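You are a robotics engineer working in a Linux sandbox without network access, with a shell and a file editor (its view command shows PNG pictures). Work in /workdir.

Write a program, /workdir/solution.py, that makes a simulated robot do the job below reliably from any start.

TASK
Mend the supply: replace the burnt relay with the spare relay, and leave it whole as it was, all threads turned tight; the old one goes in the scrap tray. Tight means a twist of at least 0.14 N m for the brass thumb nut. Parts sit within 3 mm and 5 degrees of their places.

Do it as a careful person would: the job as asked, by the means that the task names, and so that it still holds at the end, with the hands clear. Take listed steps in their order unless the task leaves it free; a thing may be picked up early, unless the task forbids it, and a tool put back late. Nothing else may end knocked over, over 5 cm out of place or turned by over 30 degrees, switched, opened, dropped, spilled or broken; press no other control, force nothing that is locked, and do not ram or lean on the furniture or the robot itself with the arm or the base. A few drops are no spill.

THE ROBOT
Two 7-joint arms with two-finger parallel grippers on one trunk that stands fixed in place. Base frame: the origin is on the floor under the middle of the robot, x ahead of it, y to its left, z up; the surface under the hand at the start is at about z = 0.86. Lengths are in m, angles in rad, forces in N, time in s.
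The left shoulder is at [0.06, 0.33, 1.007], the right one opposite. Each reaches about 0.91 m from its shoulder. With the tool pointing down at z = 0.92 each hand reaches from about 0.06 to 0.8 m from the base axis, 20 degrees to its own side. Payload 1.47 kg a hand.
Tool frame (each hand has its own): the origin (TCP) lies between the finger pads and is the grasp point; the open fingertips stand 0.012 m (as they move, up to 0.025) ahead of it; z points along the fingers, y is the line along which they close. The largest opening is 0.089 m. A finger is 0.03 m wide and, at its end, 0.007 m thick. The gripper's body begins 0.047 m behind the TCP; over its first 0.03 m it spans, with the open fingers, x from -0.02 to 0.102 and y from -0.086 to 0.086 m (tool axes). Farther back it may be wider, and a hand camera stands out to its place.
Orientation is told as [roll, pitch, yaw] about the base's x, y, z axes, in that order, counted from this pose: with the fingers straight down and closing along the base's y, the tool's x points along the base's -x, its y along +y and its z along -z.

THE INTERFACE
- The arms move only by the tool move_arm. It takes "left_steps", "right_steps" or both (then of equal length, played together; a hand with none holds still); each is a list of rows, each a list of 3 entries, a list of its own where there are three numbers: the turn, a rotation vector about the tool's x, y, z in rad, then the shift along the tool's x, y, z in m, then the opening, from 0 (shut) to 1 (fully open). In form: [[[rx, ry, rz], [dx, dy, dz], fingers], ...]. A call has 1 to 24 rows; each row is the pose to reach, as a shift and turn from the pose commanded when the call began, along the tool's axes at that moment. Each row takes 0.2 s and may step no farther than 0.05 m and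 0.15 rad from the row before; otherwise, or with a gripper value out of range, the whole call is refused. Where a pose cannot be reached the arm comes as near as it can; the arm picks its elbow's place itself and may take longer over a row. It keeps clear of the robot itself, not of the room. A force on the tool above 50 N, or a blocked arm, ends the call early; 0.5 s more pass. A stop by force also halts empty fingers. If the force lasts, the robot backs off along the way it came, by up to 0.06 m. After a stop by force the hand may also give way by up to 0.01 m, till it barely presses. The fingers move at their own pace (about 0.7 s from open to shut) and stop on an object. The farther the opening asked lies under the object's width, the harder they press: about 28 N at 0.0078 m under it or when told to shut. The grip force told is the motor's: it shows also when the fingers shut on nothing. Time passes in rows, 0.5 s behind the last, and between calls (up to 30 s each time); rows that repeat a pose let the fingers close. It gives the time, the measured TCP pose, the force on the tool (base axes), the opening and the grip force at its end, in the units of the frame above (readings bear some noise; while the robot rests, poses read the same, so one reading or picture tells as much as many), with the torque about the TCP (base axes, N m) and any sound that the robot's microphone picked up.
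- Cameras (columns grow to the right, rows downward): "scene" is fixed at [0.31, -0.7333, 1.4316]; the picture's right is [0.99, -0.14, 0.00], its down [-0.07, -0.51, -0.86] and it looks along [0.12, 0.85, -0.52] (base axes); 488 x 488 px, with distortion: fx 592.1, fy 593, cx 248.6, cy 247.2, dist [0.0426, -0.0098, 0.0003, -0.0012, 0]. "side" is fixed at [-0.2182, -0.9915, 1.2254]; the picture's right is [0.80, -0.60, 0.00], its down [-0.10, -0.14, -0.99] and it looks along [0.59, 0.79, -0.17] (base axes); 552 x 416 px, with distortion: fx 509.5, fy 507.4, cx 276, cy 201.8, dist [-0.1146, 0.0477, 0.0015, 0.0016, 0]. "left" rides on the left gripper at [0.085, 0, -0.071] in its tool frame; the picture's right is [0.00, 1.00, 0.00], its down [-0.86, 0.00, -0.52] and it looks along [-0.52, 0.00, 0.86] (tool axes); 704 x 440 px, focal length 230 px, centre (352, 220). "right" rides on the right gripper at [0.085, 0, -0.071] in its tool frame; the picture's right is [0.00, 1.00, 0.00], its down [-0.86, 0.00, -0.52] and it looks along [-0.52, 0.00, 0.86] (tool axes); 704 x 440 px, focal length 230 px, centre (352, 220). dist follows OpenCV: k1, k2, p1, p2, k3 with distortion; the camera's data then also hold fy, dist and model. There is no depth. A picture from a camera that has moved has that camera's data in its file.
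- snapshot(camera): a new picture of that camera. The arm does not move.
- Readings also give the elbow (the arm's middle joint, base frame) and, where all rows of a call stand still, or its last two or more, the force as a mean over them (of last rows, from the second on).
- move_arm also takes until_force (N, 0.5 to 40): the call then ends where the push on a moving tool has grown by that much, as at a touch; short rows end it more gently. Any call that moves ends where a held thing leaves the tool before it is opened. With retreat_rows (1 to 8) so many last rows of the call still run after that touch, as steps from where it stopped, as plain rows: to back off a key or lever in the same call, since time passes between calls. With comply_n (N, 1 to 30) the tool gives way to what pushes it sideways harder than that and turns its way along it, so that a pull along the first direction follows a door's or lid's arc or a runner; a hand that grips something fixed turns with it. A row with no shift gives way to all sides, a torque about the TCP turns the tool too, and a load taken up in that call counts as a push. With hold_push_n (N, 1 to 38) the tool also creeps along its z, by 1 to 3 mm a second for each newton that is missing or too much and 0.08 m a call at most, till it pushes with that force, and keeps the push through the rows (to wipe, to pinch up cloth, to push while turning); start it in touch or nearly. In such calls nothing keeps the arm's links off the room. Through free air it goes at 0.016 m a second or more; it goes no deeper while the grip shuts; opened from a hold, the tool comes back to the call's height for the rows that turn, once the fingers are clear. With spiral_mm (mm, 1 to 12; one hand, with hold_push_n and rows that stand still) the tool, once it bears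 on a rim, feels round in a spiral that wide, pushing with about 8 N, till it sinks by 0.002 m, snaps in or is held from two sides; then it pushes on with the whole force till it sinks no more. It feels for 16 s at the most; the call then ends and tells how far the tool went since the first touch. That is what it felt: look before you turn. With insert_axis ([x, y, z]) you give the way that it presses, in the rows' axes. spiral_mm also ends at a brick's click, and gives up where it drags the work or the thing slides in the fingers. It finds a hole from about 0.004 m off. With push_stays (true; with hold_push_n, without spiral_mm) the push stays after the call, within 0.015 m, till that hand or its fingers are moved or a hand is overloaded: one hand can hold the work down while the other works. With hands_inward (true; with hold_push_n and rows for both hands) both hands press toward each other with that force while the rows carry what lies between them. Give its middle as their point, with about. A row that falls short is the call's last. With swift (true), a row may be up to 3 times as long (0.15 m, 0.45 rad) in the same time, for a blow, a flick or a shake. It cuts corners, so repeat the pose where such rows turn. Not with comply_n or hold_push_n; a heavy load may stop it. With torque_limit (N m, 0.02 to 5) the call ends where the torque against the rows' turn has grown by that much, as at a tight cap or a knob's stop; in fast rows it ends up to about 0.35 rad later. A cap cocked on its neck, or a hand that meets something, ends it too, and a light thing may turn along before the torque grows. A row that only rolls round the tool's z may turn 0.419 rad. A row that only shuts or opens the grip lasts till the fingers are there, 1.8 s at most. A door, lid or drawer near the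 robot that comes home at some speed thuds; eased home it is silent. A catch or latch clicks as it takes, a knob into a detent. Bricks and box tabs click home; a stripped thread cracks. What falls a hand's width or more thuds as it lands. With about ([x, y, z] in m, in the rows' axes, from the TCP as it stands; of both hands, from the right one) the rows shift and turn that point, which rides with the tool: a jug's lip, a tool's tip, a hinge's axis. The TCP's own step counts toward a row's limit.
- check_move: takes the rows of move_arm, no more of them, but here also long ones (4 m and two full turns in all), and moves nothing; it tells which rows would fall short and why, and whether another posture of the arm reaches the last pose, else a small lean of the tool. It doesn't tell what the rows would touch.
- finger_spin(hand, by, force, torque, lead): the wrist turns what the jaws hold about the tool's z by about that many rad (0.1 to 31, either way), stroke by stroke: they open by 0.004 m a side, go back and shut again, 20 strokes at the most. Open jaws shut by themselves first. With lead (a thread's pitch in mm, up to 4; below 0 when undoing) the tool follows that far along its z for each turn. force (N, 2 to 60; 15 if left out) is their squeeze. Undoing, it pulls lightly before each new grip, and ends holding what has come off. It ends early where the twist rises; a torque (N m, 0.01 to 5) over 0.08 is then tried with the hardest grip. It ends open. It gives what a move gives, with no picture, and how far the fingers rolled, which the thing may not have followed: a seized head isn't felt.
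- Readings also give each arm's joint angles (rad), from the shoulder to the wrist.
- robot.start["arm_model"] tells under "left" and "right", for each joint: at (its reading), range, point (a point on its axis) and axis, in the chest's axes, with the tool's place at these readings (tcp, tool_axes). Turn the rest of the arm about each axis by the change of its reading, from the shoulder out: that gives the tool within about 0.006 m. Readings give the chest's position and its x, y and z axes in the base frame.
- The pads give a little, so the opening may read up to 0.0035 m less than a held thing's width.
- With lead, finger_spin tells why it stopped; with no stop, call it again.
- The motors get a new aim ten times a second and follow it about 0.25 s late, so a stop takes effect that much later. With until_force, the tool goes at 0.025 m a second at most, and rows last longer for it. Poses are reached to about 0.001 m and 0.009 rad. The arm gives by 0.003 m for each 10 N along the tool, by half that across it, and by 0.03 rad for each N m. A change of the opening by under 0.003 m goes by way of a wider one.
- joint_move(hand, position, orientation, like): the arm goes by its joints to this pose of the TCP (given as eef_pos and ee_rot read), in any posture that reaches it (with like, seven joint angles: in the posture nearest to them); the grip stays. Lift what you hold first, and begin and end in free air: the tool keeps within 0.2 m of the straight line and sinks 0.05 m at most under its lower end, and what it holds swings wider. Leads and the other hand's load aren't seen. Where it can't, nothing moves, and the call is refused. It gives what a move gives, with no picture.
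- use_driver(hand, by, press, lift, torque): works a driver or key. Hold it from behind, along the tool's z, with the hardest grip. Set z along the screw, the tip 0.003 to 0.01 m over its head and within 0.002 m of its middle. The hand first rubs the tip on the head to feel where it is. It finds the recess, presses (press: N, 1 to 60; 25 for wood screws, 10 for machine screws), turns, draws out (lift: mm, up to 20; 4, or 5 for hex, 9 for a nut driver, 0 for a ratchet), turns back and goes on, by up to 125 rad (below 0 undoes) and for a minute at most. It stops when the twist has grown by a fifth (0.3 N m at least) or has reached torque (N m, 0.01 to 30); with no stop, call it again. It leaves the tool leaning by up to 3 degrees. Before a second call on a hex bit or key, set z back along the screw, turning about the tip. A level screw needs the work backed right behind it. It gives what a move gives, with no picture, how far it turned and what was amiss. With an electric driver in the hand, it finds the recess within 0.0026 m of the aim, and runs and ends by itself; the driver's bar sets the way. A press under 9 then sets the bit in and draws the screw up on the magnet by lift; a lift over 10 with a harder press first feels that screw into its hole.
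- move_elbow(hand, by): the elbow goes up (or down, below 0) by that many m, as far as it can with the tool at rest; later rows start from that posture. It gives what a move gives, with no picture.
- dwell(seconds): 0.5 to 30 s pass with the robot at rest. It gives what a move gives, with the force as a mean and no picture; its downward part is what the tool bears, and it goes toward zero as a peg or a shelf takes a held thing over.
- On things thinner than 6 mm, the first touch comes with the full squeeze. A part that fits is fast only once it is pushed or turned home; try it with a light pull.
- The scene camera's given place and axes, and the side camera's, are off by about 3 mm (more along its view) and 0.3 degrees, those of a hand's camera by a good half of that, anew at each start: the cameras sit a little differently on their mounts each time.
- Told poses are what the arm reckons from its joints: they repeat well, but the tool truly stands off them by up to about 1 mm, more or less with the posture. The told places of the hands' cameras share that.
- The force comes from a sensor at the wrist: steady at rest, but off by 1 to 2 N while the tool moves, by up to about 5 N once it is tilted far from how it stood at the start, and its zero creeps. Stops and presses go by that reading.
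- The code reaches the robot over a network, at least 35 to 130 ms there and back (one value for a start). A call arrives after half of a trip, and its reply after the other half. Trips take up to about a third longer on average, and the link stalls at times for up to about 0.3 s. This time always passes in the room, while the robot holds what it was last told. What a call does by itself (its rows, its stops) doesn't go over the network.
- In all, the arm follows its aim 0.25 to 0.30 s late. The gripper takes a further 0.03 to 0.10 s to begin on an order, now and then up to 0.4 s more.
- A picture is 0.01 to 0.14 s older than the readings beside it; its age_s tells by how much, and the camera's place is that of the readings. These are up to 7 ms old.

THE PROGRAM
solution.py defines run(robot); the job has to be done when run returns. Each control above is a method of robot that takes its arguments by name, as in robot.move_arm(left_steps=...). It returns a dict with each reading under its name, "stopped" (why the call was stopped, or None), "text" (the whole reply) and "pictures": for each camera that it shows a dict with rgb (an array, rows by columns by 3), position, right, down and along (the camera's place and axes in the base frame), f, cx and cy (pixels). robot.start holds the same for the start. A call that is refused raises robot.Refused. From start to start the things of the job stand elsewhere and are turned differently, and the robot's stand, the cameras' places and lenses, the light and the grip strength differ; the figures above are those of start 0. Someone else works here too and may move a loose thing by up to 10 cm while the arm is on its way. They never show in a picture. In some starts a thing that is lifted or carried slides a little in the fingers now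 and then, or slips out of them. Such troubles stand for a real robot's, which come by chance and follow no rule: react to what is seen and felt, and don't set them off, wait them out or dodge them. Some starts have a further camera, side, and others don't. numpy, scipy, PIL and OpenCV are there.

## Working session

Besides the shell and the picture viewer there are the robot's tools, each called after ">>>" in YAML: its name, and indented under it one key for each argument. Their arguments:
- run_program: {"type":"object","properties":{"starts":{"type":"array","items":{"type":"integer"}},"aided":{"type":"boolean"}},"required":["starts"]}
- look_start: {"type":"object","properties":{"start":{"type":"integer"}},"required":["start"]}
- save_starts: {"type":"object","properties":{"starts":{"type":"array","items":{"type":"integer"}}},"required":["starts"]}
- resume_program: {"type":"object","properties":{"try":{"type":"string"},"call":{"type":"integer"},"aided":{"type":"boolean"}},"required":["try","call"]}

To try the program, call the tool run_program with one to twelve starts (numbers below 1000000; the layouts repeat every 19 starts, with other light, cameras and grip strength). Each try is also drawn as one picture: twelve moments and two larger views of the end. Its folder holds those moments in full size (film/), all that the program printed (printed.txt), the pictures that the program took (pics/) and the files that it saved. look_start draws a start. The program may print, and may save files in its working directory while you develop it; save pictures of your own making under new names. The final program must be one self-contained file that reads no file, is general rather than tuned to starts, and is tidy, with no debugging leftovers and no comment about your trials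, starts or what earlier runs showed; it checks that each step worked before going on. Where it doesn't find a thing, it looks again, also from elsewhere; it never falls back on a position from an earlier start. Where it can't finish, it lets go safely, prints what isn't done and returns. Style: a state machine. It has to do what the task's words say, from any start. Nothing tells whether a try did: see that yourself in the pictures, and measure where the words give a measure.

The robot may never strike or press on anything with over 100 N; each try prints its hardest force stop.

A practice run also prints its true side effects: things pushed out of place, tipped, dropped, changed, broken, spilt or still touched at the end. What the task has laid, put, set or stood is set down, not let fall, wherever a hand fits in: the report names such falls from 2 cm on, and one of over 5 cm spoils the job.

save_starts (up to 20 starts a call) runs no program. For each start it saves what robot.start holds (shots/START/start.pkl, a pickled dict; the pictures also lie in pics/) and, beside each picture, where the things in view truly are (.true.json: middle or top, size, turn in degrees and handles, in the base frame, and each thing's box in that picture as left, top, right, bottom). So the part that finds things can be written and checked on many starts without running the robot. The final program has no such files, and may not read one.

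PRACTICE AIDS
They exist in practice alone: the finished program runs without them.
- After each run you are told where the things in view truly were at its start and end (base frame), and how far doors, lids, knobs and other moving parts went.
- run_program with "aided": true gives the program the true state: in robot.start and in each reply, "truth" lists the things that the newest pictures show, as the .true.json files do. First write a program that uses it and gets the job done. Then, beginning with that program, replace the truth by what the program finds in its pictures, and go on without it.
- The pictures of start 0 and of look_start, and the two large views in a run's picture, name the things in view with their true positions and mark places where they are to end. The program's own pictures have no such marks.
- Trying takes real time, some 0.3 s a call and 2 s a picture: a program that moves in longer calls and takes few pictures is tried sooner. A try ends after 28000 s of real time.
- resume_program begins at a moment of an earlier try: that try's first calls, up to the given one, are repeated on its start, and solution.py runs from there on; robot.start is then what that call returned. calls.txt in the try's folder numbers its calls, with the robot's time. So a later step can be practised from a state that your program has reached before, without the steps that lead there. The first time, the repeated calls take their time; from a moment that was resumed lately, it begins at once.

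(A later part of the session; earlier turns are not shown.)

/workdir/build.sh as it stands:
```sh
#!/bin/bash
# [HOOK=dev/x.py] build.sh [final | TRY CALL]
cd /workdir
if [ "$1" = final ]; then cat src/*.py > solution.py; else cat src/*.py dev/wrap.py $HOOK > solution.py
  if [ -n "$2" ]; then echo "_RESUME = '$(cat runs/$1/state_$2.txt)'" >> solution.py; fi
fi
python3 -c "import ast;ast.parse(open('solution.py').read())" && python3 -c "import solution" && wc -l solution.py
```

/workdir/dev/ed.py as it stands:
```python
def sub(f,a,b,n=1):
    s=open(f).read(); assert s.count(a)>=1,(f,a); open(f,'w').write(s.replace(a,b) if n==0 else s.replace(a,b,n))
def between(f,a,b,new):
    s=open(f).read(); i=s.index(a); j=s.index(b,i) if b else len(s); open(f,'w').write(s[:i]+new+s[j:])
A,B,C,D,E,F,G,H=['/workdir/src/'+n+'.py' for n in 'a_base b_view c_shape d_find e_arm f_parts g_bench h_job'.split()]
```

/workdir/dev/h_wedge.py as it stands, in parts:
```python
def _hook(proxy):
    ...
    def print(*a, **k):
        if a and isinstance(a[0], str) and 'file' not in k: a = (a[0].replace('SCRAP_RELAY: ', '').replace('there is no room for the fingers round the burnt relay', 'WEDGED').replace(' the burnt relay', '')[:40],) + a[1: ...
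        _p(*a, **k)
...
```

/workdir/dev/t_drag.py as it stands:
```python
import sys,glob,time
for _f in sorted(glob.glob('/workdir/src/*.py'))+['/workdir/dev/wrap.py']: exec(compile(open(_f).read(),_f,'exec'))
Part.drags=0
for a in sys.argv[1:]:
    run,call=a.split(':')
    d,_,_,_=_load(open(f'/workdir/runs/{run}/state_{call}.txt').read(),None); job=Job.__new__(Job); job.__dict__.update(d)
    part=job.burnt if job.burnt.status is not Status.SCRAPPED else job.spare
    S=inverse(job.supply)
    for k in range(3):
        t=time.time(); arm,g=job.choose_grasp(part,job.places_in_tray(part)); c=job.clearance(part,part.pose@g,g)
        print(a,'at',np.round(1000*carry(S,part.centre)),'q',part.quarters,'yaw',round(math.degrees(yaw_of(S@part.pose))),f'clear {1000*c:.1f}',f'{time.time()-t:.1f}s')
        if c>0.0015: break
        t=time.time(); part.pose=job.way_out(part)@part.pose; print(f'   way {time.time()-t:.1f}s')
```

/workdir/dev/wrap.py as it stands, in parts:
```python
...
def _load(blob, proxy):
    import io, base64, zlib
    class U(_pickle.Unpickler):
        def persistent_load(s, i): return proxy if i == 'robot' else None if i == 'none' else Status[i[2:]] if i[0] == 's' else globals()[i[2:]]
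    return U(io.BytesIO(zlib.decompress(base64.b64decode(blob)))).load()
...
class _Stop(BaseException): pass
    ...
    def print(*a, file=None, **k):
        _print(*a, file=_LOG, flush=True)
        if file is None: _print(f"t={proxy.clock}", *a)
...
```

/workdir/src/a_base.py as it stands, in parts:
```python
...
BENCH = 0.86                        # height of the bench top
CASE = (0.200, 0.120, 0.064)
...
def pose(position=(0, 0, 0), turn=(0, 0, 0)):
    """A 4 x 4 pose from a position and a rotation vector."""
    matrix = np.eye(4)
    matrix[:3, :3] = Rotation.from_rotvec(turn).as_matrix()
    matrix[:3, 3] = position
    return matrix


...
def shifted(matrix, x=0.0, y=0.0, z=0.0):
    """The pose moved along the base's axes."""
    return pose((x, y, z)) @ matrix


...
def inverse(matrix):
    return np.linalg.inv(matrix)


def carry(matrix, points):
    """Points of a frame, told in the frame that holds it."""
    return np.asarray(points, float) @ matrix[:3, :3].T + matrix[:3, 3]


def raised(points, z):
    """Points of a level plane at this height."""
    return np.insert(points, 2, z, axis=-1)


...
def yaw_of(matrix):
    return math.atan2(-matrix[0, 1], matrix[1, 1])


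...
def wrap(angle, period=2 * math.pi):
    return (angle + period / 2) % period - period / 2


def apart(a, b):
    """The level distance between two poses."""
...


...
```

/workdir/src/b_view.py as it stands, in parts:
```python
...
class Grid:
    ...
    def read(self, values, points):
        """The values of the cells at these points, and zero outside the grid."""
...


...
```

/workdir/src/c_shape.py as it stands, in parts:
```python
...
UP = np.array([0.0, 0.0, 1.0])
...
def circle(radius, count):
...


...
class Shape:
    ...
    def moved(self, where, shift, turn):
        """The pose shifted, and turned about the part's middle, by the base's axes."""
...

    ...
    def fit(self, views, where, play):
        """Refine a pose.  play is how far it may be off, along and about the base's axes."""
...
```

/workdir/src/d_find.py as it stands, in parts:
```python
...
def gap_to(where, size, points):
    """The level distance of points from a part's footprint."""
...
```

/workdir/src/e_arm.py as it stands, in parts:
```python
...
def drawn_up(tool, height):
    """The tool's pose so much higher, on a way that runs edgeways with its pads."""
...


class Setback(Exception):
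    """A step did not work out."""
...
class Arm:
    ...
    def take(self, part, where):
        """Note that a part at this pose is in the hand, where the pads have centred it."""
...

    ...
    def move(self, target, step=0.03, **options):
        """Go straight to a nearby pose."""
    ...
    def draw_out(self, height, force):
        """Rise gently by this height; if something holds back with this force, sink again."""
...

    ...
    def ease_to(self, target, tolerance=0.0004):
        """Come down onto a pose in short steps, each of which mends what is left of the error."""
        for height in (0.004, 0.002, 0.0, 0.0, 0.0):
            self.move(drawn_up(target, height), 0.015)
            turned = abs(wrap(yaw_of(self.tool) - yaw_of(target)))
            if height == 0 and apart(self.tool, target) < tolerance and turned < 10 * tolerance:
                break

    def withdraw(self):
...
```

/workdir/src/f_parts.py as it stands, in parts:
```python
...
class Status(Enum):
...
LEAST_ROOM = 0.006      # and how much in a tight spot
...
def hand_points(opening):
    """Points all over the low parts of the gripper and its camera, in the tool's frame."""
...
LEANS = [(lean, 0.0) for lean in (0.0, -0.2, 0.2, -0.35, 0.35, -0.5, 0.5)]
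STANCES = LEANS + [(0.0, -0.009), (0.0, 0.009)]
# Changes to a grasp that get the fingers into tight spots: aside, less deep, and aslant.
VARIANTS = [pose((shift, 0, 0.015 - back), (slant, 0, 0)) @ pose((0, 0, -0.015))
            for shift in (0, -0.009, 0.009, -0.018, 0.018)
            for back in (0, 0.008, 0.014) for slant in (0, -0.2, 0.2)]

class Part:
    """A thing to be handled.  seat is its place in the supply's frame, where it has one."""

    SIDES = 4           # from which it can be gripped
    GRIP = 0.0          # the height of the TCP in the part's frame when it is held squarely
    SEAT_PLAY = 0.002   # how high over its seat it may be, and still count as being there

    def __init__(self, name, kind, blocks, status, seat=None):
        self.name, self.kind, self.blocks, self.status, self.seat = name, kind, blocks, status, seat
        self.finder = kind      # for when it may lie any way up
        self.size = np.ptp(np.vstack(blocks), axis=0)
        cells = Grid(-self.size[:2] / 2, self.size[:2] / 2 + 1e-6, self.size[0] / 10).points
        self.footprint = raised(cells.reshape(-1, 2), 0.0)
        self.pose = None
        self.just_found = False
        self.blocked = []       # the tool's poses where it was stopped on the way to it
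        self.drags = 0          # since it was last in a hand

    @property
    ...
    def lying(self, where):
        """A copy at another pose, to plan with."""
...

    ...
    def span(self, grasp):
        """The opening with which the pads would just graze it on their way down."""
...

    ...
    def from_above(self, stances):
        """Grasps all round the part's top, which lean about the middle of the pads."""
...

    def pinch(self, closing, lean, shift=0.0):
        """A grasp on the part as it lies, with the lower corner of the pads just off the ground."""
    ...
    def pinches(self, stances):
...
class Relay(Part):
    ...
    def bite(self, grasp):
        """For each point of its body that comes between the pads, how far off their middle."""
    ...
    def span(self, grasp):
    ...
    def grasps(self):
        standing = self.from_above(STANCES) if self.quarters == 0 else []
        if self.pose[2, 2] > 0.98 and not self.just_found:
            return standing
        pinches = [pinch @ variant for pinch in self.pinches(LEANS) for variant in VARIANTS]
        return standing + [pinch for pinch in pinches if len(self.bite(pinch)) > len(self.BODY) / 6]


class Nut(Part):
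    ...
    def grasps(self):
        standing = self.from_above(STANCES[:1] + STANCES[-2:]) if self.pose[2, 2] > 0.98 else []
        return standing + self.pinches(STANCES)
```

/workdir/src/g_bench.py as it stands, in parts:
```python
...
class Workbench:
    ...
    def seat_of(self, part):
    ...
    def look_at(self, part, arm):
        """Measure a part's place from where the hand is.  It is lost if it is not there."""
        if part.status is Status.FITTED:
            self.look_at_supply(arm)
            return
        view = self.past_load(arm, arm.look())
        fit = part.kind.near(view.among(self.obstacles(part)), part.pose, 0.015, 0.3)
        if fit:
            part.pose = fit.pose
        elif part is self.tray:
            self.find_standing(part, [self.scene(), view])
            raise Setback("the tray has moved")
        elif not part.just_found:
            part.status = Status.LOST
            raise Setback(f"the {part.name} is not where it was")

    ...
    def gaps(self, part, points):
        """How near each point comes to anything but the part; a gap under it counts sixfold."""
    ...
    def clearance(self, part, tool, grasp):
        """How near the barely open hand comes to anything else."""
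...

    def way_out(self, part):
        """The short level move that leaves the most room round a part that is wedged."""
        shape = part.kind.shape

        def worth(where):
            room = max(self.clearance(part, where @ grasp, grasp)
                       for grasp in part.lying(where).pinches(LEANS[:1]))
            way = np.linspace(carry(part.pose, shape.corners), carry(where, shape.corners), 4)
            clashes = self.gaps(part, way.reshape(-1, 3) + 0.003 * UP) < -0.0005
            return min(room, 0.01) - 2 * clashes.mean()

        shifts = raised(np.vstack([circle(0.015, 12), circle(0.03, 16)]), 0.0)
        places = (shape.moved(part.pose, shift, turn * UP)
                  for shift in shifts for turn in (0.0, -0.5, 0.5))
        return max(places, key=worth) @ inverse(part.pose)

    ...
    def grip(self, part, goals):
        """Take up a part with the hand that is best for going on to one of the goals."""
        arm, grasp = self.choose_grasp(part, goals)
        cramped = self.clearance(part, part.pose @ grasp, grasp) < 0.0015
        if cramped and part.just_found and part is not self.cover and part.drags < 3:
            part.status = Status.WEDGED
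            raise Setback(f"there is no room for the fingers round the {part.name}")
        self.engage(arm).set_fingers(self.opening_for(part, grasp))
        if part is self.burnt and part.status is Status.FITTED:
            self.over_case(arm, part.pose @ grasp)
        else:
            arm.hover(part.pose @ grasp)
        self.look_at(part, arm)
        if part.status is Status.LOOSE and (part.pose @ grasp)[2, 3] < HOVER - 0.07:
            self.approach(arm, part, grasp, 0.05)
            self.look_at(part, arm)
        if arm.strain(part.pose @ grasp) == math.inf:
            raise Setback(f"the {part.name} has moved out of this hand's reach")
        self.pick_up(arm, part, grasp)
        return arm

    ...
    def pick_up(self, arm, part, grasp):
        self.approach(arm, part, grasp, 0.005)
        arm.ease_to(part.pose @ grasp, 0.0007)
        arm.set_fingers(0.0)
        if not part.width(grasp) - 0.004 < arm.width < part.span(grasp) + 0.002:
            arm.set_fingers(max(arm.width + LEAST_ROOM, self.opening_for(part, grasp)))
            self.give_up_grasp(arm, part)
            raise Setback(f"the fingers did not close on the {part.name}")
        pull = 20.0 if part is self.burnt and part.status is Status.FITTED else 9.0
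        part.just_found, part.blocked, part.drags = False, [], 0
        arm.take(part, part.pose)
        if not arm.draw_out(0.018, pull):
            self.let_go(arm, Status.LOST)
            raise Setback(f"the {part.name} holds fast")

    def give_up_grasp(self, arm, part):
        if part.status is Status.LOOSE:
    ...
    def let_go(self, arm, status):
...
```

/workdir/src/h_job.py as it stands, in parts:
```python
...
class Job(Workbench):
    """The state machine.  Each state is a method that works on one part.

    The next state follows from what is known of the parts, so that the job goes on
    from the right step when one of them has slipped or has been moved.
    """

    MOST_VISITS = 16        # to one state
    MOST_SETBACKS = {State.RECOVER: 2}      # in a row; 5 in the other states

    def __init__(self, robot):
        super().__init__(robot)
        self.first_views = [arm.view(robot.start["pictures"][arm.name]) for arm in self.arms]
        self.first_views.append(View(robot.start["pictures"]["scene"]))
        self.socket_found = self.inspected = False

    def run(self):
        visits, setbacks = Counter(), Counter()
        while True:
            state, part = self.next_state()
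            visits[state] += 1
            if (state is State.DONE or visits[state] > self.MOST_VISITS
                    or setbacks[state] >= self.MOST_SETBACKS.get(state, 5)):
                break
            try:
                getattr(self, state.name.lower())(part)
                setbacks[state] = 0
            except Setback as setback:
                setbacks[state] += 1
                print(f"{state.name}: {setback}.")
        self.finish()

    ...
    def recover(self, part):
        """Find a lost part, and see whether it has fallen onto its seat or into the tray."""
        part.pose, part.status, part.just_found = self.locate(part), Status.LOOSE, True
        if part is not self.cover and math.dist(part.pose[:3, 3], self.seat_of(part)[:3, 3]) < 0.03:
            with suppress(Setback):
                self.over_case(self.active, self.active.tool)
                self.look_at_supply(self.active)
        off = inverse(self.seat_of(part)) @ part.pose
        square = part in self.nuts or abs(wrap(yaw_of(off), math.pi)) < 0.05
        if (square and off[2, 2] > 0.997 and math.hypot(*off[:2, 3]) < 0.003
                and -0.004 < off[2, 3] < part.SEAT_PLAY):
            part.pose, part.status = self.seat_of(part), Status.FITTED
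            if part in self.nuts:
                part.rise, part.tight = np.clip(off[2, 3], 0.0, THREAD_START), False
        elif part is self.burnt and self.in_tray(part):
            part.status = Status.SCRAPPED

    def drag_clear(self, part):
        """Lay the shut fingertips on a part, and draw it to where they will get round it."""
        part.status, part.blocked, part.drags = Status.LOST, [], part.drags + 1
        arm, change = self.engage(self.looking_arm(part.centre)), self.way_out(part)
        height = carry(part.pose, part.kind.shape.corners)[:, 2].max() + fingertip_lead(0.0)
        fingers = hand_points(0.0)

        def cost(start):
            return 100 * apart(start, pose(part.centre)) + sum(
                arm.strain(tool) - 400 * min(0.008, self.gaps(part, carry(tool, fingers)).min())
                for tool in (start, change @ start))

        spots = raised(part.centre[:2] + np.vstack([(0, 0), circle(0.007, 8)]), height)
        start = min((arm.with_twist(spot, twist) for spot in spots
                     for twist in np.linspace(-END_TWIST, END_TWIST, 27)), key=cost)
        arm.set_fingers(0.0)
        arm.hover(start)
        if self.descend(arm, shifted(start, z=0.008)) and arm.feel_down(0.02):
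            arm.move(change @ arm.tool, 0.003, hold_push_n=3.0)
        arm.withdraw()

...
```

```bash
cd /workdir; cp -r src old/src_048; cat > /tmp/e.py <<'E'
exec(open('/workdir/dev/ed.py').read())
sub(E,'''        """Come down onto a pose in short steps, each of which mends what is left of the error."""
        for height in (0.004, 0.002, 0.0, 0.0, 0.0):
            self.move(drawn_up(target, height), 0.015)
            turned = abs(wrap(yaw_of(self.tool) - yaw_of(target)))
            if height == 0 and apart(self.tool, target) < tolerance and turned < 10 * tolerance:
                break
''','''        """Come down onto a pose in short steps, each of which mends what is left of the error."""
        for height in (0.004, 0.002, 0.0, 0.0, 0.0):
            touched = self.move(drawn_up(target, height), 0.015, until_force=6.0)["stopped"]
            turned = abs(wrap(yaw_of(self.tool) - yaw_of(target)))
            if touched or height == 0 and max(apart(self.tool, target), turned / 10) < tolerance:
                break
''')
sub(F,'''        self.drags = 0          # since it was last in a hand
''','''        self.tries = 0          # to grip it since it was last lifted or dragged
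        self.drags = 0          # since it was last lifted
''')
sub(F,'''        pinches = [pinch @ variant for pinch in self.pinches(LEANS) for variant in VARIANTS]
''','''        pinches = [pinch @ variant for pinch in self.pinches(LEANS)     # the pins give a poor hold
                   for variant in (VARIANTS if abs(pinch[2, 1]) < 0.5 else [np.eye(4)])]
''')
sub(G,'''        if fit:
            part.pose = fit.pose
        elif part is self.tray:''','''        if fit and (fit.support > 0.8 or not part.just_found):
            part.pose = fit.pose
        elif part is self.tray:''')
sub(G,'''    def way_out(self, part):
        """The short level move that leaves the most room round a part that is wedged."""
        shape = part.kind.shape
''','''    def depth_in_case(self, part):
        """How far down from the case's rim a part reaches; nothing if it is not in the case."""
        inside = gap_to(self.supply, CASE, part.centre) == 0
        return max(0.0, BENCH + CASE[2] - part.bottom) if inside else 0.0

    def is_wedged(self, part, grasp):
        """Whether a fallen part lies too tight for a grasp, or under something, or defies it."""
        if part is self.cover or not part.just_found:
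            return False
        lifted = carry(shifted(part.pose, z=0.01), part.kind.shape.edges.point)
        return (self.clearance(part, part.pose @ grasp, grasp) < 0.0015
                or self.depth_in_case(part) > 0
                and (part.tries > 1 or self.gaps(part, lifted).min() < -0.003))

    def way_out(self, part):
        """The short level move that leaves the most room round a part that is wedged."""
        shape, points = part.kind.shape, part.kind.shape.edges.point
''')
sub(G,'''np.linspace(carry(part.pose, shape.corners), carry(where, shape.corners), 4)''','''np.linspace(carry(part.pose, points), carry(where, points), 4)''')
sub(G,'''        cramped = self.clearance(part, part.pose @ grasp, grasp) < 0.0015
        if cramped and part.just_found and part is not self.cover and part.drags < 3:
            part.status = Status.WEDGED
            raise Setback(f"there is no room for the fingers round the {part.name}")
''','''        if part.drags < 3 and self.is_wedged(part, grasp):
            part.status = Status.WEDGED
            raise Setback(f"the {part.name} cannot be taken up where it lies")
        part.tries += 1
''')
sub(G,'''        part.just_found, part.blocked, part.drags = False, [], 0
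        arm.take(part, part.pose)
        if not arm.draw_out(0.018, pull):
            self.let_go(arm, Status.LOST)
            raise Setback(f"the {part.name} holds fast")
''','''        arm.take(part, part.pose)
        if not arm.draw_out(max(0.018, self.depth_in_case(part)), pull):
            self.let_go(arm, Status.LOST)
            raise Setback(f"the {part.name} holds fast")
        part.just_found, part.blocked, part.tries, part.drags = False, [], 0, 0
''')
sub(H,'''        part.status, part.blocked, part.drags = Status.LOST, [], part.drags + 1
''','''        part.status, part.blocked, part.tries, part.drags = Status.LOST, [], 0, part.drags + 1
''')
sub(H,'''        if part is not self.cover and math.dist(part.pose[:3, 3], self.seat_of(part)[:3, 3]) < 0.03:
''','''        if part is not self.cover and gap_to(self.supply, CASE, part.centre) < 0.02:
''')
sub(H,"# in a row; 5 in the other states","# in a row; 8 in the other states")
sub(H,"self.MOST_SETBACKS.get(state, 5)","self.MOST_SETBACKS.get(state, 8)")
sub(H,"MOST_VISITS = 16 ","MOST_VISITS = 20 ")
sub('/workdir/dev/h_wedge.py',"'there is no room for the fingers round the burnt relay'","'the burnt relay cannot be taken up where it lies'")
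E
python3 /tmp/e.py; sed -i 's/^Part.drags=0/Part.drags=Part.tries=0/' dev/t_drag.py; grep -n "=== SCRAP\|=== DRAG\|holds fast\|WEDGED" runs/048_start134/log.txt | tail -30 | cut -c1-90;  grep -n "=== SCRAP\|=== DRAG\|holds fast\|WEDGED" runs/048_start135/log.txt | tail -20 | cut -c1-90
```

```text
209:=== SCRAP_RELAY burnt relay t=323.2 call 190
233:=== SCRAP_RELAY burnt relay t=346.4 call 212
276:=== SCRAP_RELAY burnt relay t=453.2 call 252
314:=== SCRAP_RELAY burnt relay t=500.6 call 287
349:=== SCRAP_RELAY burnt relay t=568.3 call 319
351:WEDGED.
352:=== DRAG_CLEAR burnt relay t=568.3 call 319
380:=== SCRAP_RELAY burnt relay t=634.0 call 345
382:WEDGED.
383:=== DRAG_CLEAR burnt relay t=634.0 call 345
411:=== SCRAP_RELAY burnt relay t=700.1 call 371
413:WEDGED.
414:=== DRAG_CLEAR burnt relay t=700.1 call 371
440:=== SCRAP_RELAY burnt relay t=763.1 call 394
481:=== SCRAP_RELAY burnt relay t=839.6 call 432
498:the burnt relay holds fast.
518:=== SCRAP_RELAY burnt relay t=910.9 call 466
539:the burnt relay holds fast.
561:=== SCRAP_RELAY burnt relay t=995.1 call 507
601:=== SCRAP_RELAY burnt relay t=1072.3 call 543
603:WEDGED.
604:=== DRAG_CLEAR burnt relay t=1072.3 call 543
631:=== SCRAP_RELAY burnt relay t=1135.7 call 567
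208:=== SCRAP_RELAY burnt relay t=337.9 call 189
238:=== SCRAP_RELAY burnt relay t=377.5 call 217
269:=== SCRAP_RELAY burnt relay t=440.9 call 244
310:=== SCRAP_RELAY burnt relay t=520.0 call 283
351:=== SCRAP_RELAY burnt relay t=599.2 call 321
371:the burnt relay holds fast.
432:=== SCRAP_RELAY burnt relay t=820.0 call 408
454:the burnt relay holds fast.
489:=== SCRAP_RELAY burnt relay t=952.8 call 466
507:the burnt relay holds fast.
525:=== SCRAP_RELAY burnt relay t=1018.2 call 497
545:the burnt relay holds fast.
603:=== SCRAP_RELAY burnt relay t=1207.4 call 582
624:the burnt relay holds fast.
```

```bash
cd /workdir; cat > /tmp/e.py <<'E'
exec(open('/workdir/dev/ed.py').read())
sub(H,'''            part.pose, part.status = self.seat_of(part), Status.FITTED
            if part in self.nuts:''','''            part.pose, part.status, part.just_found = self.seat_of(part), Status.FITTED, False
            if part in self.nuts:''')
sub('/workdir/dev/t_drag.py',"if c>0.0015: break","if not job.is_wedged(part,g): break")
E
python3 /tmp/e.py; python3 dev/t_drag.py 048_start134:319 048_start134:345 048_start134:394 048_start134:432 048_start135:244 048_start135:283 048_start135:321 046_start124:$(grep "=== SCRAP" runs/046_start124/log.txt | sed -n 2p | awk '{print $NF}'); grep -n "=== \|truth" runs/048_start135/log.txt | sed -n '/call 283/,/call 321/p' | cut -c1-260 | head -12
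```

```text
048_start134:319 at [60. 28. 20.] q 1 yaw -13 clear -1.0 1.6s
   way 0.8s
048_start134:319 at [51. 40. 20.] q 1 yaw -13 clear -0.2 1.7s
   way 0.8s
048_start134:319 at [36. 38. 20.] q 1 yaw -13 clear -1.1 1.7s
   way 0.7s
048_start134:345 at [53. 37. 21.] q 1 yaw -12 clear -0.8 1.7s
   way 0.9s
048_start134:345 at [68. 39. 21.] q 1 yaw -12 clear -0.7 2.0s
   way 0.8s
048_start134:345 at [77. 28. 21.] q 1 yaw -12 clear -1.1 1.7s
   way 0.8s
048_start134:394 at [36. 34. 21.] q 1 yaw -13 clear -1.0 1.6s
   way 0.8s
048_start134:394 at [22. 40. 21.] q 1 yaw -13 clear -0.2 1.6s
   way 0.7s
048_start134:394 at [51. 32. 21.] q 1 yaw -13 clear -0.4 1.7s
   way 0.6s
048_start134:432 at [87. 11. 53.] q 1 yaw 55 clear 4.8 2.5s
   way 0.8s
048_start134:432 at [61. -5. 53.] q 1 yaw 55 clear 10.1 2.5s
048_start135:244 at [ 46. -28.  26.] q 1 yaw 26 clear 4.4 2.0s
048_start135:283 at [77. -7. 22.] q 1 yaw -94 clear 1.7 1.7s
   way 0.7s
048_start135:283 at [ 62. -32.  22.] q 1 yaw -123 clear -0.7 1.4s
   way 0.7s
048_start135:283 at [ 76. -29.  22.] q 1 yaw -94 clear 0.0 1.5s
   way 0.9s
048_start135:321 at [ 99. -27.  26.] q 1 yaw 26 clear 2.4 2.1s
046_start124:212 at [-1. 39. 27.] q 2 yaw -85 clear -0.4 6.8s
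   way 0.9s
046_start124:212 at [14. 37. 27.] q 2 yaw -85 clear 7.9 7.4s
310:=== SCRAP_RELAY burnt relay t=520.0 call 283
314:  287 t=556.4 SNAP#42 right truth {'bench suppl': [([0.638, -0.041, 0.898], -105.0, 0)], 'supply cove': [([0.55, -0.302, 0.871], -86.0, 0)], 'spare relay': [([0.674, -0.328, 0.881], -143.0, 0)], 'brass thumb': [([0.519, 0.051, 0.866], 25.0, 0), ([0.502, -0
318:  291 t=560.6 SNAP#43 right truth {'bench suppl': [([0.638, -0.041, 0.898], -105.0, 0)], 'supply cove': [([0.55, -0.302, 0.871], -86.0, 0)], 'spare relay': [([0.674, -0.328, 0.881], -143.0, 0)], 'brass thumb': [([0.519, 0.051, 0.866], 25.0, 0), ([0.502, -0
332:=== RECOVER burnt relay t=575.9 call 301
333:  302 t=575.9 SNAP#44 scene truth {'bench suppl': [([0.615, -0.06, 0.898], -112.0, 0)], 'supply cove': [([0.55, -0.302, 0.871], -86.0, 0)], 'spare relay': [([0.674, -0.328, 0.881], -143.0, 0)], 'brass thumb': [([0.519, 0.051, 0.866], 25.0, 0), ([0.502, -0.
335:  305 t=580.1 SNAP#45 right truth {'bench suppl': [([0.615, -0.06, 0.898], -112.0, 0)], 'supply cove': [([0.55, -0.302, 0.871], -86.0, 0)], 'spare relay': [([0.674, -0.328, 0.881], -143.0, 0)], 'brass thumb': [([0.519, 0.051, 0.866], 25.0, 0), ([0.502, -0.
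337:  308 t=583.7 SNAP#46 right truth {'bench suppl': [([0.615, -0.06, 0.898], -112.0, 0)], 'supply cove': [([0.55, -0.302, 0.871], -86.0, 0)], 'spare relay': [([0.674, -0.328, 0.881], -143.0, 0)], 'brass thumb': [([0.519, 0.051, 0.866], 25.0, 0), ([0.502, -0.
340:  312 t=588.1 SNAP#47 right truth {'bench suppl': [([0.615, -0.06, 0.898], -112.0, 0)], 'supply cove': [([0.55, -0.302, 0.871], -86.0, 0)], 'spare relay': [([0.674, -0.328, 0.881], -143.0, 0)], 'brass thumb': [([0.519, 0.051, 0.866], 25.0, 0), ([0.502, -0.
342:  315 t=591.8 SNAP#48 right truth {'bench suppl': [([0.615, -0.06, 0.898], -112.0, 0)], 'supply cove': [([0.55, -0.302, 0.871], -86.0, 0)], 'spare relay': [([0.674, -0.328, 0.881], -143.0, 0)], 'brass thumb': [([0.519, 0.051, 0.866], 25.0, 0), ([0.502, -0.
344:  318 t=595.6 SNAP#49 right truth {'bench suppl': [([0.615, -0.06, 0.898], -112.0, 0)], 'supply cove': [([0.55, -0.302, 0.871], -86.0, 0)], 'spare relay': [([0.674, -0.328, 0.881], -143.0, 0)], 'brass thumb': [([0.519, 0.051, 0.866], 25.0, 0), ([0.502, -0.
346:  321 t=599.2 SNAP#50 right truth {'bench suppl': [([0.615, -0.06, 0.898], -112.0, 0)], 'supply cove': [([0.55, -0.302, 0.871], -86.0, 0)], 'spare relay': [([0.674, -0.328, 0.881], -143.0, 0)], 'brass thumb': [([0.519, 0.051, 0.866], 25.0, 0), ([0.502, -0.
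351:=== SCRAP_RELAY burnt relay t=599.2 call 321
```

```bash
cd /workdir; cat > /tmp/t.py <<'E'
import sys,glob,time
for _f in sorted(glob.glob('/workdir/src/*.py'))+['/workdir/dev/wrap.py']: exec(compile(open(_f).read(),_f,'exec'))
Part.drags=Part.tries=0
for a in sys.argv[1:]:
    run,call=a.split(':')
    d,_,_,_=_load(open(f'/workdir/runs/{run}/state_{call}.txt').read(),None); job=Job.__new__(Job); job.__dict__.update(d)
    part=job.burnt; S=inverse(job.supply)
    print(a, np.round(S@part.pose,3)[:3].tolist())
    for g in part.pinches(LEANS[:1]):
        out=[]
        for k,v in enumerate(VARIANTS):
            gg=g@v; out.append(f"{1000*job.clearance(part,part.pose@gg,gg):.0f}{'' if len(part.bite(gg))>len(part.BODY)/6 else '*'}")
        pts=carry(part.pose@g,hand_points(part.span(g)+LEAST_ROOM)); k=job.gaps(part,pts).argmin()
        print(np.round(g[:3,1],1), 'worst',np.round(1000*carry(S,pts[k])), ' '.join(out[::3]))
E
python3 /tmp/t.py 048_start134:319 048_start134:394; grep "grasp burnt" runs/048_start134/log.txt | sed -n 5,9p
```

```text
048_start134:319 [[0.0, 0.222, -0.975, 0.084], [-0.002, 0.975, 0.222, 0.023], [1.0, 0.001, 0.001, 0.02]]
[ 0.  1. -0.] worst [40.  8. 18.] -8 -2 -1 -1 -1 -1* -8 -2 -1* -6 -6 -6* -7 -2 -1*
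[-0. -1.  0.] worst [40.  8. 18.] -8 -2 -1 -8 -2 -1* -1 -1 -1* -7 -2 -1* -6 -6 -6*
[ 0. -0.  1.] worst [94.  5. 49.] -4 -4 -4 -1 -1 -1* -7 -7 -7 -1 -1 -1* -8 -7 -7*
[-0.  0. -1.] worst [94.  5. 49.] -4 -4 -4 -7 -7 -7 -1 -1 -1* -8 -7 -7* -1 -1 -1*
048_start134:394 [[0.0, 0.223, -0.975, 0.06], [-0.002, 0.975, 0.223, 0.029], [1.0, 0.001, 0.001, 0.021]]
[0. 1. 0.] worst [38.  9. 19.] -7 -1 -1 -7 -1 -1* -6 -1 -1* -7 -1 -1* -4 -1 -1*
[-0. -1. -0.] worst [38.  9. 19.] -7 -1 -1 -6 -1 -1* -7 -1 -1* -4 -1 -1* -7 -1 -1*
[-0.  0.  1.] worst [ 0. 58. 63.] -1 -0 0 -1 -1 -1* 6 8 9 -1 -1 -1* 4 9 10*
[ 0. -0. -1.] worst [ 0. 58. 63.] -1 -0 0 6 8 9 -1 -1 -1* 4 9 10* -1 -1 -1*
    grasp burnt relay left [0.0304 -0.0030 0.0240 yaw 168.54 tilt 90.00] clear -1.0
    grasp burnt relay left [0.0244 -0.0135 0.0270 yaw -110.05 tilt 78.54] clear 0.2
    grasp burnt relay left [0.0167 -0.0000 0.0330 yaw 180.00 tilt 90.00] clear -0.8
    grasp burnt relay left [0.0247 -0.0090 0.0240 yaw -180.00 tilt 90.00] clear 8.5
    grasp burnt relay left [0.0017 -0.0208 0.0222 yaw 101.42 tilt 85.19] clear 4.8
```

```bash
cd /workdir; cat > /tmp/e.py <<'E'
exec(open('/workdir/dev/ed.py').read())
between(F,"STANCES = LEANS +","\n\nclass Part:",'''UPRIGHT = [(0.0, shift) for shift in (0.0, -0.009, 0.009)]
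STANCES = LEANS + UPRIGHT[1:]
# Changes to a grasp that get the fingers into tight spots: aside, less deep, and aslant.
NUDGES = [pose((shift, 0, -back))
          for shift in (0, -0.009, 0.009, -0.018, 0.018) for back in (0, 0.008, 0.014)]
SLANTS = [pose((0, 0, 0.015), (slant, 0, 0)) @ pose((0, 0, -0.015)) for slant in (0, -0.2, 0.2)]
''')
sub(F,'''        pinches = [pinch @ variant for pinch in self.pinches(LEANS)     # the pins give a poor hold
                   for variant in (VARIANTS if abs(pinch[2, 1]) < 0.5 else [np.eye(4)])]
''','''        pinches = [pinch @ nudge @ slant for pinch, nudge in product(self.pinches(LEANS), NUDGES)
                   for slant in (SLANTS if abs(pinch[2, 1]) < 0.5 else SLANTS[:1])]  # pins slide
''')
sub(F,"self.from_above(STANCES[:1] + STANCES[-2:])","self.from_above(UPRIGHT)")
sub(G,"part.lying(where).pinches(LEANS[:1]))","part.lying(where).pinches(UPRIGHT))")
E
python3 /tmp/e.py; python3 dev/t_drag.py 048_start134:319 048_start134:345 048_start134:394 048_start134:432 048_start135:283  046_start124:212 | grep -v "  way"
```

```text
048_start134:319 at [60. 28. 20.] q 1 yaw -13 clear -1.0 2.2s
048_start134:319 at [31. 36. 20.] q 1 yaw 16 clear 4.9 2.4s
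048_start134:345 at [53. 37. 21.] q 1 yaw -12 clear -0.8 2.0s
048_start134:345 at [38. 35. 21.] q 1 yaw -12 clear 7.6 2.3s
048_start134:394 at [36. 34. 21.] q 1 yaw -13 clear 8.5 2.4s
048_start134:432 at [87. 11. 53.] q 1 yaw 55 clear 4.8 3.6s
048_start134:432 at [61. -5. 53.] q 1 yaw 55 clear 10.2 3.1s
048_start135:283 at [77. -7. 22.] q 1 yaw -94 clear 7.2 1.9s
048_start135:283 at [ 62. -32.  22.] q 1 yaw -123 clear -0.7 1.8s
048_start135:283 at [ 76. -37.  22.] q 1 yaw -94 clear -0.4 2.0s
046_start124:212 at [-1. 39. 27.] q 2 yaw -85 clear -0.4 7.0s
046_start124:212 at [13. 45. 27.] q 2 yaw -85 clear 7.6 6.6s
```

```bash
cd /workdir; cat > /tmp/e.py <<'E'
exec(open('/workdir/dev/ed.py').read())
sub(G,'''            clashes = self.gaps(part, way.reshape(-1, 3) + 0.003 * UP) < -0.0005
            return min(room, 0.01) - 2 * clashes.mean()
''','''            clashes = [np.mean(self.gaps(part, stage + 0.003 * UP) < -0.0005) for stage in way]
            return min(room, 0.01) - max(clashes) - clashes[-1]
''')
E
python3 /tmp/e.py; python3 dev/t_drag.py 048_start134:319 048_start134:345 048_start134:432 048_start135:283  046_start124:212 | grep -v "  way"; cat > /tmp/hk.py <<'E'
Part.tries = 0
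E
HOOK=/tmp/hk.py ./build.sh 048_start135 283
```

```text
048_start134:319 at [60. 28. 20.] q 1 yaw -13 clear -1.0 2.2s
048_start134:319 at [31. 36. 20.] q 1 yaw 16 clear 4.9 2.2s
048_start134:345 at [53. 37. 21.] q 1 yaw -12 clear -0.8 2.3s
048_start134:345 at [38. 35. 21.] q 1 yaw -12 clear 7.6 2.3s
048_start134:432 at [87. 11. 53.] q 1 yaw 55 clear 4.8 3.3s
048_start134:432 at [58.  7. 53.] q 1 yaw 55 clear 16.5 3.3s
048_start135:283 at [77. -7. 22.] q 1 yaw -94 clear 7.2 1.8s
048_start135:283 at [70. 22. 21.] q 1 yaw -123 clear -1.5 2.4s
048_start135:283 at [60. 33. 21.] q 1 yaw -94 clear 4.9 1.6s
046_start124:212 at [-1. 39. 27.] q 2 yaw -85 clear -0.4 7.2s
046_start124:212 at [13. 45. 27.] q 2 yaw -85 clear 7.6 6.4s
2350 solution.py
```

```bash
cd /workdir; cat > /tmp/t.py <<'E'
import sys,glob,time
for _f in sorted(glob.glob('/workdir/src/*.py'))+['/workdir/dev/wrap.py']: exec(compile(open(_f).read(),_f,'exec'))
Part.drags=Part.tries=0
run,call=sys.argv[1].split(':')
d,_,_,_=_load(open(f'/workdir/runs/{run}/state_{call}.txt').read(),None); job=Job.__new__(Job); job.__dict__.update(d)
part=job.burnt; S=inverse(job.supply); shape=part.kind.shape; points=shape.edges.point
print(np.round(S@part.pose,3)[:3].tolist())
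out=[]
for shift in raised(np.vstack([circle(0.015, 12), circle(0.03, 16)]), 0.0):
  for turn in (0,-.5,.5):
    where=shape.moved(part.pose,shift,turn*UP)
    room = max(job.clearance(part, where @ g, g) for g in part.lying(where).pinches(UPRIGHT))
    way = np.linspace(carry(part.pose, points), carry(where, points), 4)
    cl=[np.mean(job.gaps(part, s + 0.003 * UP) < -0.0005) for s in way]
    out.append((min(room,.01)-max(cl)-cl[-1], np.round(1000*carry(S,carry(where,shape.centre)))[:2],turn,round(room*1000,1),np.round(cl,2)))
for o in sorted(out,key=lambda o:-o[0])[:8]: print(*o)
E
python3 /tmp/t.py 048_start135:283
```

```text
[[-0.005, 0.997, 0.072, 0.076], [0.009, -0.072, 0.997, -0.031], [1.0, 0.005, -0.009, 0.022]]
-0.10863129344960153 [70. 22.] -0.5 -1.5 [0.11 0.11 0.11 0.  ]
-0.11788713313691829 [63. -2.] 0 7.1 [0.11 0.12 0.11 0.  ]
-0.15199229405969922 [ 62. -32.] 0 -0.2 [0.11 0.15 0.06 0.  ]
-0.15364844370991607 [ 62. -32.] -0.5 -1.9 [0.11 0.15 0.   0.  ]
-0.15606409833636056 [ 62. -32.] 0.5 -4.3 [0.11 0.15 0.   0.  ]
-0.15717537961147282 [92. -3.] 0 3.5 [0.11 0.12 0.02 0.04]
-0.15731206214358623 [92. -3.] 0.5 3.4 [0.11 0.12 0.07 0.04]
-0.15945106997953962 [88.  4.] 0.5 1.3 [0.11 0.11 0.11 0.05]
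```

```bash
cd /workdir; sed -i 's/return min(room, 0.01) - max(clashes) - clashes\[-1\]/return min(room, 0.01) - 0.25 * max(clashes) - clashes[-1]/' src/g_bench.py; python3 dev/t_drag.py 048_start134:319 048_start134:345 048_start134:432 048_start135:283 048_start135:321 046_start124:212 | grep -v "  way"; HOOK=/tmp/hk.py ./build.sh 048_start135 283
```

```text
048_start134:319 at [60. 28. 20.] q 1 yaw -13 clear -1.0 2.1s
048_start134:319 at [31. 36. 20.] q 1 yaw 16 clear 4.9 2.1s
048_start134:345 at [53. 37. 21.] q 1 yaw -12 clear -0.8 2.0s
048_start134:345 at [38. 35. 21.] q 1 yaw -12 clear 7.6 2.3s
048_start134:432 at [87. 11. 53.] q 1 yaw 55 clear 4.8 3.0s
048_start134:432 at [58.  7. 53.] q 1 yaw 55 clear 16.5 3.0s
048_start135:283 at [77. -7. 22.] q 1 yaw -94 clear 7.2 2.0s
048_start135:283 at [63. -2. 22.] q 1 yaw -94 clear 10.6 1.8s
048_start135:321 at [ 99. -27.  26.] q 1 yaw 26 clear 2.5 2.7s
046_start124:212 at [-1. 39. 27.] q 2 yaw -85 clear -0.4 7.0s
046_start124:212 at [13. 45. 27.] q 2 yaw -85 clear 7.6 6.3s
2350 solution.py
```

>>> resume_program:
  try: "048_start135"
  call: 283
  aided: true

```text
start 135: the program ran to its end; ended at 1143 s after 284 calls; force stops 0; side effects: none; picture: runs/049_start135/film.png
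truly, at the start (base frame, m): bench supply case middle [0.64, -0.042, 0.898], turned -104.0 degrees; supply cover middle [0.647, -0.044, 0.935], turned -104.0 degrees; spare relay middle [0.674, -0.328, 0.881], turned -143.0 degrees; brass thumb nut middle [0.668, 0.039, 0.933], turned -104.0 degrees; brass thumb nut middle [0.627, -0.128, 0.933], turned -104.0 degrees; scrap top [0.599, 0.18, 0.864], turned -90.0 degrees; scrap tray middle [0.599, 0.18, 0.875], turned -90.0 degrees
truly, at the end (base frame, m): bench supply case middle [0.638, -0.041, 0.898], turned -105.0 degrees; supply cover middle [0.55, -0.302, 0.871], turned -86.0 degrees; spare relay middle [0.674, -0.328, 0.881], turned -143.0 degrees; brass thumb nut middle [0.519, 0.051, 0.866], turned 25.0 degrees; brass thumb nut middle [0.502, -0.046, 0.866], turned -89.0 degrees; burnt relay middle [0.637, -0.12, 0.88], turned -105.0 degrees; scrap top [0.599, 0.18, 0.864], turned -90.0 degrees
t=520.1 SCRAP_RELAY: the burnt relay cannot be taken up where it lies.
t=590.1 SCRAP_RELAY: the burnt relay cannot be taken up where it lies.
t=659.9 SCRAP_RELAY: the burnt relay cannot be taken up where it lies.
t=750.4 SCRAP_RELAY: the burnt relay holds fast.
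t=835.1 SCRAP_RELAY: the burnt relay holds fast.
t=913.1 SCRAP_RELAY: the burnt relay holds fast.
t=994.6 SCRAP_RELAY: the burnt relay holds fast.
t=1075.9 SCRAP_RELAY: the burnt relay holds fast.
t=1143.2 Not done: the burnt relay is not in the scrap tray; the spare relay is not plugged in; the cover is not on; a thumb nut is not tight.
```

```bash
cd /workdir; sed -n '1,45p' runs/049_start135/log.txt | sed -E "s/truth \{.*('burnt relay': \[\([^)]*\)\]).*/\1/; s/ r=\[[^]]*\]//; s/ M=\[[^]]*\]//; s/ g=[0-9.]+//" | cut -c1-220; ls runs/049_start135/pics | head -8
```

```text
=== SCRAP_RELAY burnt relay t=520.1 call 283
    grasp burnt relay right [0.0247 -0.0136 0.0240 yaw -180.00 tilt 90.00] clear 7.2
SCRAP_RELAY: the burnt relay cannot be taken up where it lies.
=== DRAG_CLEAR burnt relay t=520.1 call 283
  284 t=525.7 move_ r {'n': 1, 'rz': 0.0, 'd': [0.0, 0.0, 0.0], 'o': 0.0} p=[0.6155, -0.1331, 1.0045] F=[0.1, 0.2, 0.0] w=0.0
  285 t=528.6 joint r {} p=[0.6239, -0.1082, 0.9849] F=[-0.1, 0.3, 0.1] w=0.0
  286 t=531.5 move_ r {'until_force': 6.0, 'n': 13, 'rz': 0.002, 'd': [0.4, 0.6, 62.5], 'o': 0.0} p=[0.6242, -0.1095, 0.9407] F=[-0.1, 0.3, 0.8] w=0.0
      > stopped in row 12 (right hand): the force on the tool changed by as much as was asked; the commanded pose now lies on the row's line, as far along as the tool got
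  287 t=532.5 move_ r {'n': 2, 'rz': -0.0, 'd': [-0.0, 0.0, -44.3], 'o': 0.0} p=[0.6244, -0.109, 0.985] F=[0.0, 0.5, -0.2] w=0.0
=== RECOVER burnt relay t=532.5 call 287
  288 t=532.5 SNAP#1 scene 'burnt relay': [([0.621, -0.114, 0.88], -106.0, 90)]
  289 t=536.9 joint r {} p=[0.601, -0.1084, 1.0998] F=[0.0, 0.3, -0.2] w=0.0
  291 t=538.0 SNAP#2 right 'burnt relay': [([0.621, -0.114, 0.88], -106.0, 90)]
  292 t=540.5 joint r {} p=[0.6014, -0.1085, 1.1003] F=[0.0, 0.1, 0.1] w=0.0
  294 t=541.6 SNAP#3 right 'burnt relay': [([0.621, -0.114, 0.88], -106.0, 90)]
  295 t=543.2 move_ r {'n': 1, 'rz': 0.0, 'd': [0.0, 0.0, 0.0], 'o': 35.0} p=[0.6014, -0.1084, 1.1003] F=[-0.1, 0.3, 0.0] w=0.0347
  296 t=545.1 joint r {} p=[0.6042, -0.1062, 1.0056] F=[0.0, 0.4, -0.1] w=0.0347
  298 t=546.2 SNAP#4 right 'burnt relay': [([0.621, -0.114, 0.88], -106.0, 90)]
  299 t=548.8 joint r {} p=[0.6302, -0.0974, 1.0052] F=[-0.3, 0.3, 0.0] w=0.0347
  301 t=549.9 SNAP#5 right 'burnt relay': [([0.621, -0.114, 0.88], -106.0, 90)]
  302 t=552.5 joint r {} p=[0.6404, -0.1243, 1.0049] F=[-0.1, 0.3, 0.1] w=0.0347
  304 t=553.6 SNAP#6 right 'burnt relay': [([0.621, -0.114, 0.88], -106.0, 90)]
  305 t=556.2 joint r {} p=[0.6153, -0.1339, 1.0045] F=[-0.2, 0.1, -0.3] w=0.0347
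  307 t=557.3 SNAP#7 right 'burnt relay': [([0.621, -0.114, 0.88], -106.0, 90)]
    lying_at s=0.81 n=185
    examine burnt relay [ 0.622 -0.116  0.886] -> [0.6010 -0.1091 0.8804 yaw 163.26 tilt 90.00]
    locate burnt relay -> [0.6010 -0.1091 0.8804 yaw 163.26 tilt 90.00] centre [ 0.624  -0.116   0.8804] axis [ 0.96 -0.29 -0.  ]
  308 t=589.0 joint r {} p=[0.6486, -0.0419, 1.0098] F=[0.0, 0.2, -0.3] w=0.0347
  310 t=590.1 SNAP#8 right 'burnt relay': [([0.621, -0.114, 0.88], -106.0, 90)]
    near THE_CASE from [0.6490 -0.0422 0.8586 yaw -103.44 tilt 0.58] -> [0.6470 -0.0440 0.8593 yaw -104.71 tilt 0.41] s=0.94 n=146 d=0.07
=== SCRAP_RELAY burnt relay t=590.1 call 310
    grasp burnt relay right [0.0172 -0.0108 0.0240 yaw 0.00 tilt 90.00] clear 9.3
SCRAP_RELAY: the burnt relay cannot be taken up where it lies.
=== DRAG_CLEAR burnt relay t=590.1 call 310
  311 t=595.6 move_ r {'n': 1, 'rz': 0.0, 'd': [0.0, 0.0, 0.0], 'o': 0.0} p=[0.6486, -0.042, 1.0098] F=[-0.1, 0.1, -0.2] w=0.0
  312 t=598.5 joint r {} p=[0.6241, -0.1093, 0.9847] F=[-0.4, 0.7, -0.2] w=0.0
  313 t=601.4 move_ r {'until_force': 6.0, 'n': 13, 'rz': 0.003, 'd': [-0.1, -0.1, 61.7], 'o': 0.0} p=[0.6238, -0.1089, 0.9408] F=[-0.3, 0.2, 0.9] w=0.0
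      > stopped in row 12 (right hand): the force on the tool changed by as much as was asked; the commanded pose now lies on the row's line, as far along as the tool got
  314 t=602.5 move_ r {'n': 2, 'rz': 0.0, 'd': [0.0, 0.0, -44.2], 'o': 0.0} p=[0.6231, -0.1087, 0.9845] F=[0.1, 0.2, -0.3] w=0.0
=== RECOVER burnt relay t=602.5 call 314
  315 t=602.5 SNAP#9 scene 'burnt relay': [([0.621, -0.114, 0.88], -106.0, 90)]
  316 t=607.0 joint r {} p=[0.6009, -0.1089, 1.0995] F=[-0.4, 0.0, -0.1] w=0.0
  318 t=608.1 SNAP#10 right 'burnt relay': [([0.621, -0.114, 0.88], -106.0, 90)]
  319 t=610.6 joint r {} p=[0.6012, -0.1092, 1.1] F=[0.0, 0.0, -0.2] w=0.0
  321 t=611.7 SNAP#11 right 'burnt relay': [([0.621, -0.114, 0.88], -106.0, 90)]
325_right.json
325_right.png
331_scene.json
331_scene.png
334_right.json
334_right.png
337_right.json
337_right.png
```

```bash
cd /workdir; grep -n "^  28[56] \|^  31[23] " runs/049_start135/log.txt | grep -o " r=\[[^]]*\]"; python3 - <<'E'
import cv2,glob,numpy as np
fs=sorted(glob.glob('/workdir/runs/049_start135/pics/*right.png'))
ims=[cv2.resize(cv2.imread(f)[60:340,200:500],None,fx=2,fy=2,interpolation=cv2.INTER_CUBIC) for f in fs[3:7]]
print(fs[3:7]); cv2.imwrite('/workdir/v/a.png',np.vstack([np.hstack(ims[:2]),np.hstack(ims[2:])]))
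E
grep -n "holds fast" -B22 runs/049_start135/log.txt | sed -n '1,24p' | sed -E "s/truth \{.*('burnt relay': \[\([^)]*\)\]).*/\1/; s/ M=\[[^]]*\]//; s/ g=[0-9.]+//" | cut -c1-200 | tail -14
```

```text
 r=[0.001, 0.0, 3.117]
 r=[0.003, 0.0, 3.115]
 r=[-0.002, 0.0, 2.918]
 r=[0.0, 0.0, 2.918]
['/workdir/runs/049_start135/pics/341_right.png', '/workdir/runs/049_start135/pics/344_right.png', '/workdir/runs/049_start135/pics/347_right.png', '/workdir/runs/049_start135/pics/350_right.png']
98-  371 t=737.4 SNAP#26 right 'burnt relay': [([0.621, -0.114, 0.88], -106.0, 90)]
99-    near THE_BURNT from [0.6008 -0.1125 0.8807 yaw 165.85 tilt 90.00] -> [0.6014 -0.1101 0.8807 yaw 164.47 tilt 90.00] s=0.93 n=30 d=0.22
100-  372 t=740.4 move_ r {'until_force': 6.0, 'n': 10, 'rz': 0.022, 'd': [-16.9, -0.2, 41.8], 'o': np.float64(53.8)} p=[0.6273, -0.106, 0.9024] r=[0.004, 0.354, 1.298] F=[-0.2, 0.2, 0.0] w=0.0541
101-  373 t=741.2 move_ r {'until_force': 6.0, 'n': 1, 'rz': -0.002, 'd': [-0.2, -0.2, 0.4], 'o': np.float64(53.8)} p=[0.6274, -0.1058, 0.9027] r=[0.003, 0.352, 1.3] F=[-0.1, 0.1, 0.0] w=0.0541
102-  374 t=742.0 move_ r {'until_force': 6.0, 'n': 1, 'rz': 0.0, 'd': [-0.7, -0.1, 2.7], 'o': np.float64(53.8)} p=[0.6276, -0.1061, 0.8997] r=[-0.005, 0.349, 1.297] F=[-0.1, 0.2, -0.2] w=0.0541
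103-  375 t=742.9 move_ r {'until_force': 6.0, 'n': 1, 'rz': -0.003, 'd': [-0.6, 0.1, 1.6], 'o': np.float64(53.8)} p=[0.6275, -0.1059, 0.8974] r=[-0.005, 0.349, 1.297] F=[-0.1, 0.1, 0.0] w=0.0541
104-  376 t=743.9 move_ r {'n': 1, 'rz': 0.0, 'd': [0.0, 0.0, 0.0], 'o': 0.0} p=[0.6273, -0.1065, 0.8981] r=[-0.002, 0.344, 1.306] F=[-0.1, 0.0, 0.0] w=0.0412
105-  377 t=747.2 move_ r {'until_force': 9.0, 'n': 24, 'rz': -0.0, 'd': [18.1, -0.1, -50.4], 'o': 0.0} p=[0.6279, -0.107, 0.9191] r=[-0.003, 0.342, 1.306] F=[0.2, -0.5, -2.6] w=0.0412
106-      > stopped in row 14 (right hand): the force on the tool changed by as much as was asked; the commanded pose now lies on the row's line, as far along as the tool got
107-  378 t=748.0 move_ r {'n': 1, 'rz': -0.0, 'd': [-7.3, 0.8, 19.7], 'o': 0.0} p=[0.6264, -0.106, 0.8994] r=[0.004, 0.347, 1.307] F=[0.1, 0.1, 0.1] w=0.0412
108-  379 t=749.1 move_ r {'n': 1, 'rz': 0.0, 'd': [0.0, 0.0, 0.0], 'o': 55.2} p=[0.6273, -0.1063, 0.8987] r=[0.005, 0.347, 1.307] F=[-0.1, 0.2, -0.2] w=0.0552
109-  380 t=750.4 move_ r {'n': 3, 'rz': 0.0, 'd': [29.3, -0.0, -81.2], 'o': 55.2} p=[0.627, -0.1055, 0.9845] r=[0.005, 0.347, 1.307] F=[0.1, 0.3, 0.2] w=0.0552
110:SCRAP_RELAY: the burnt relay holds fast.
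--
```

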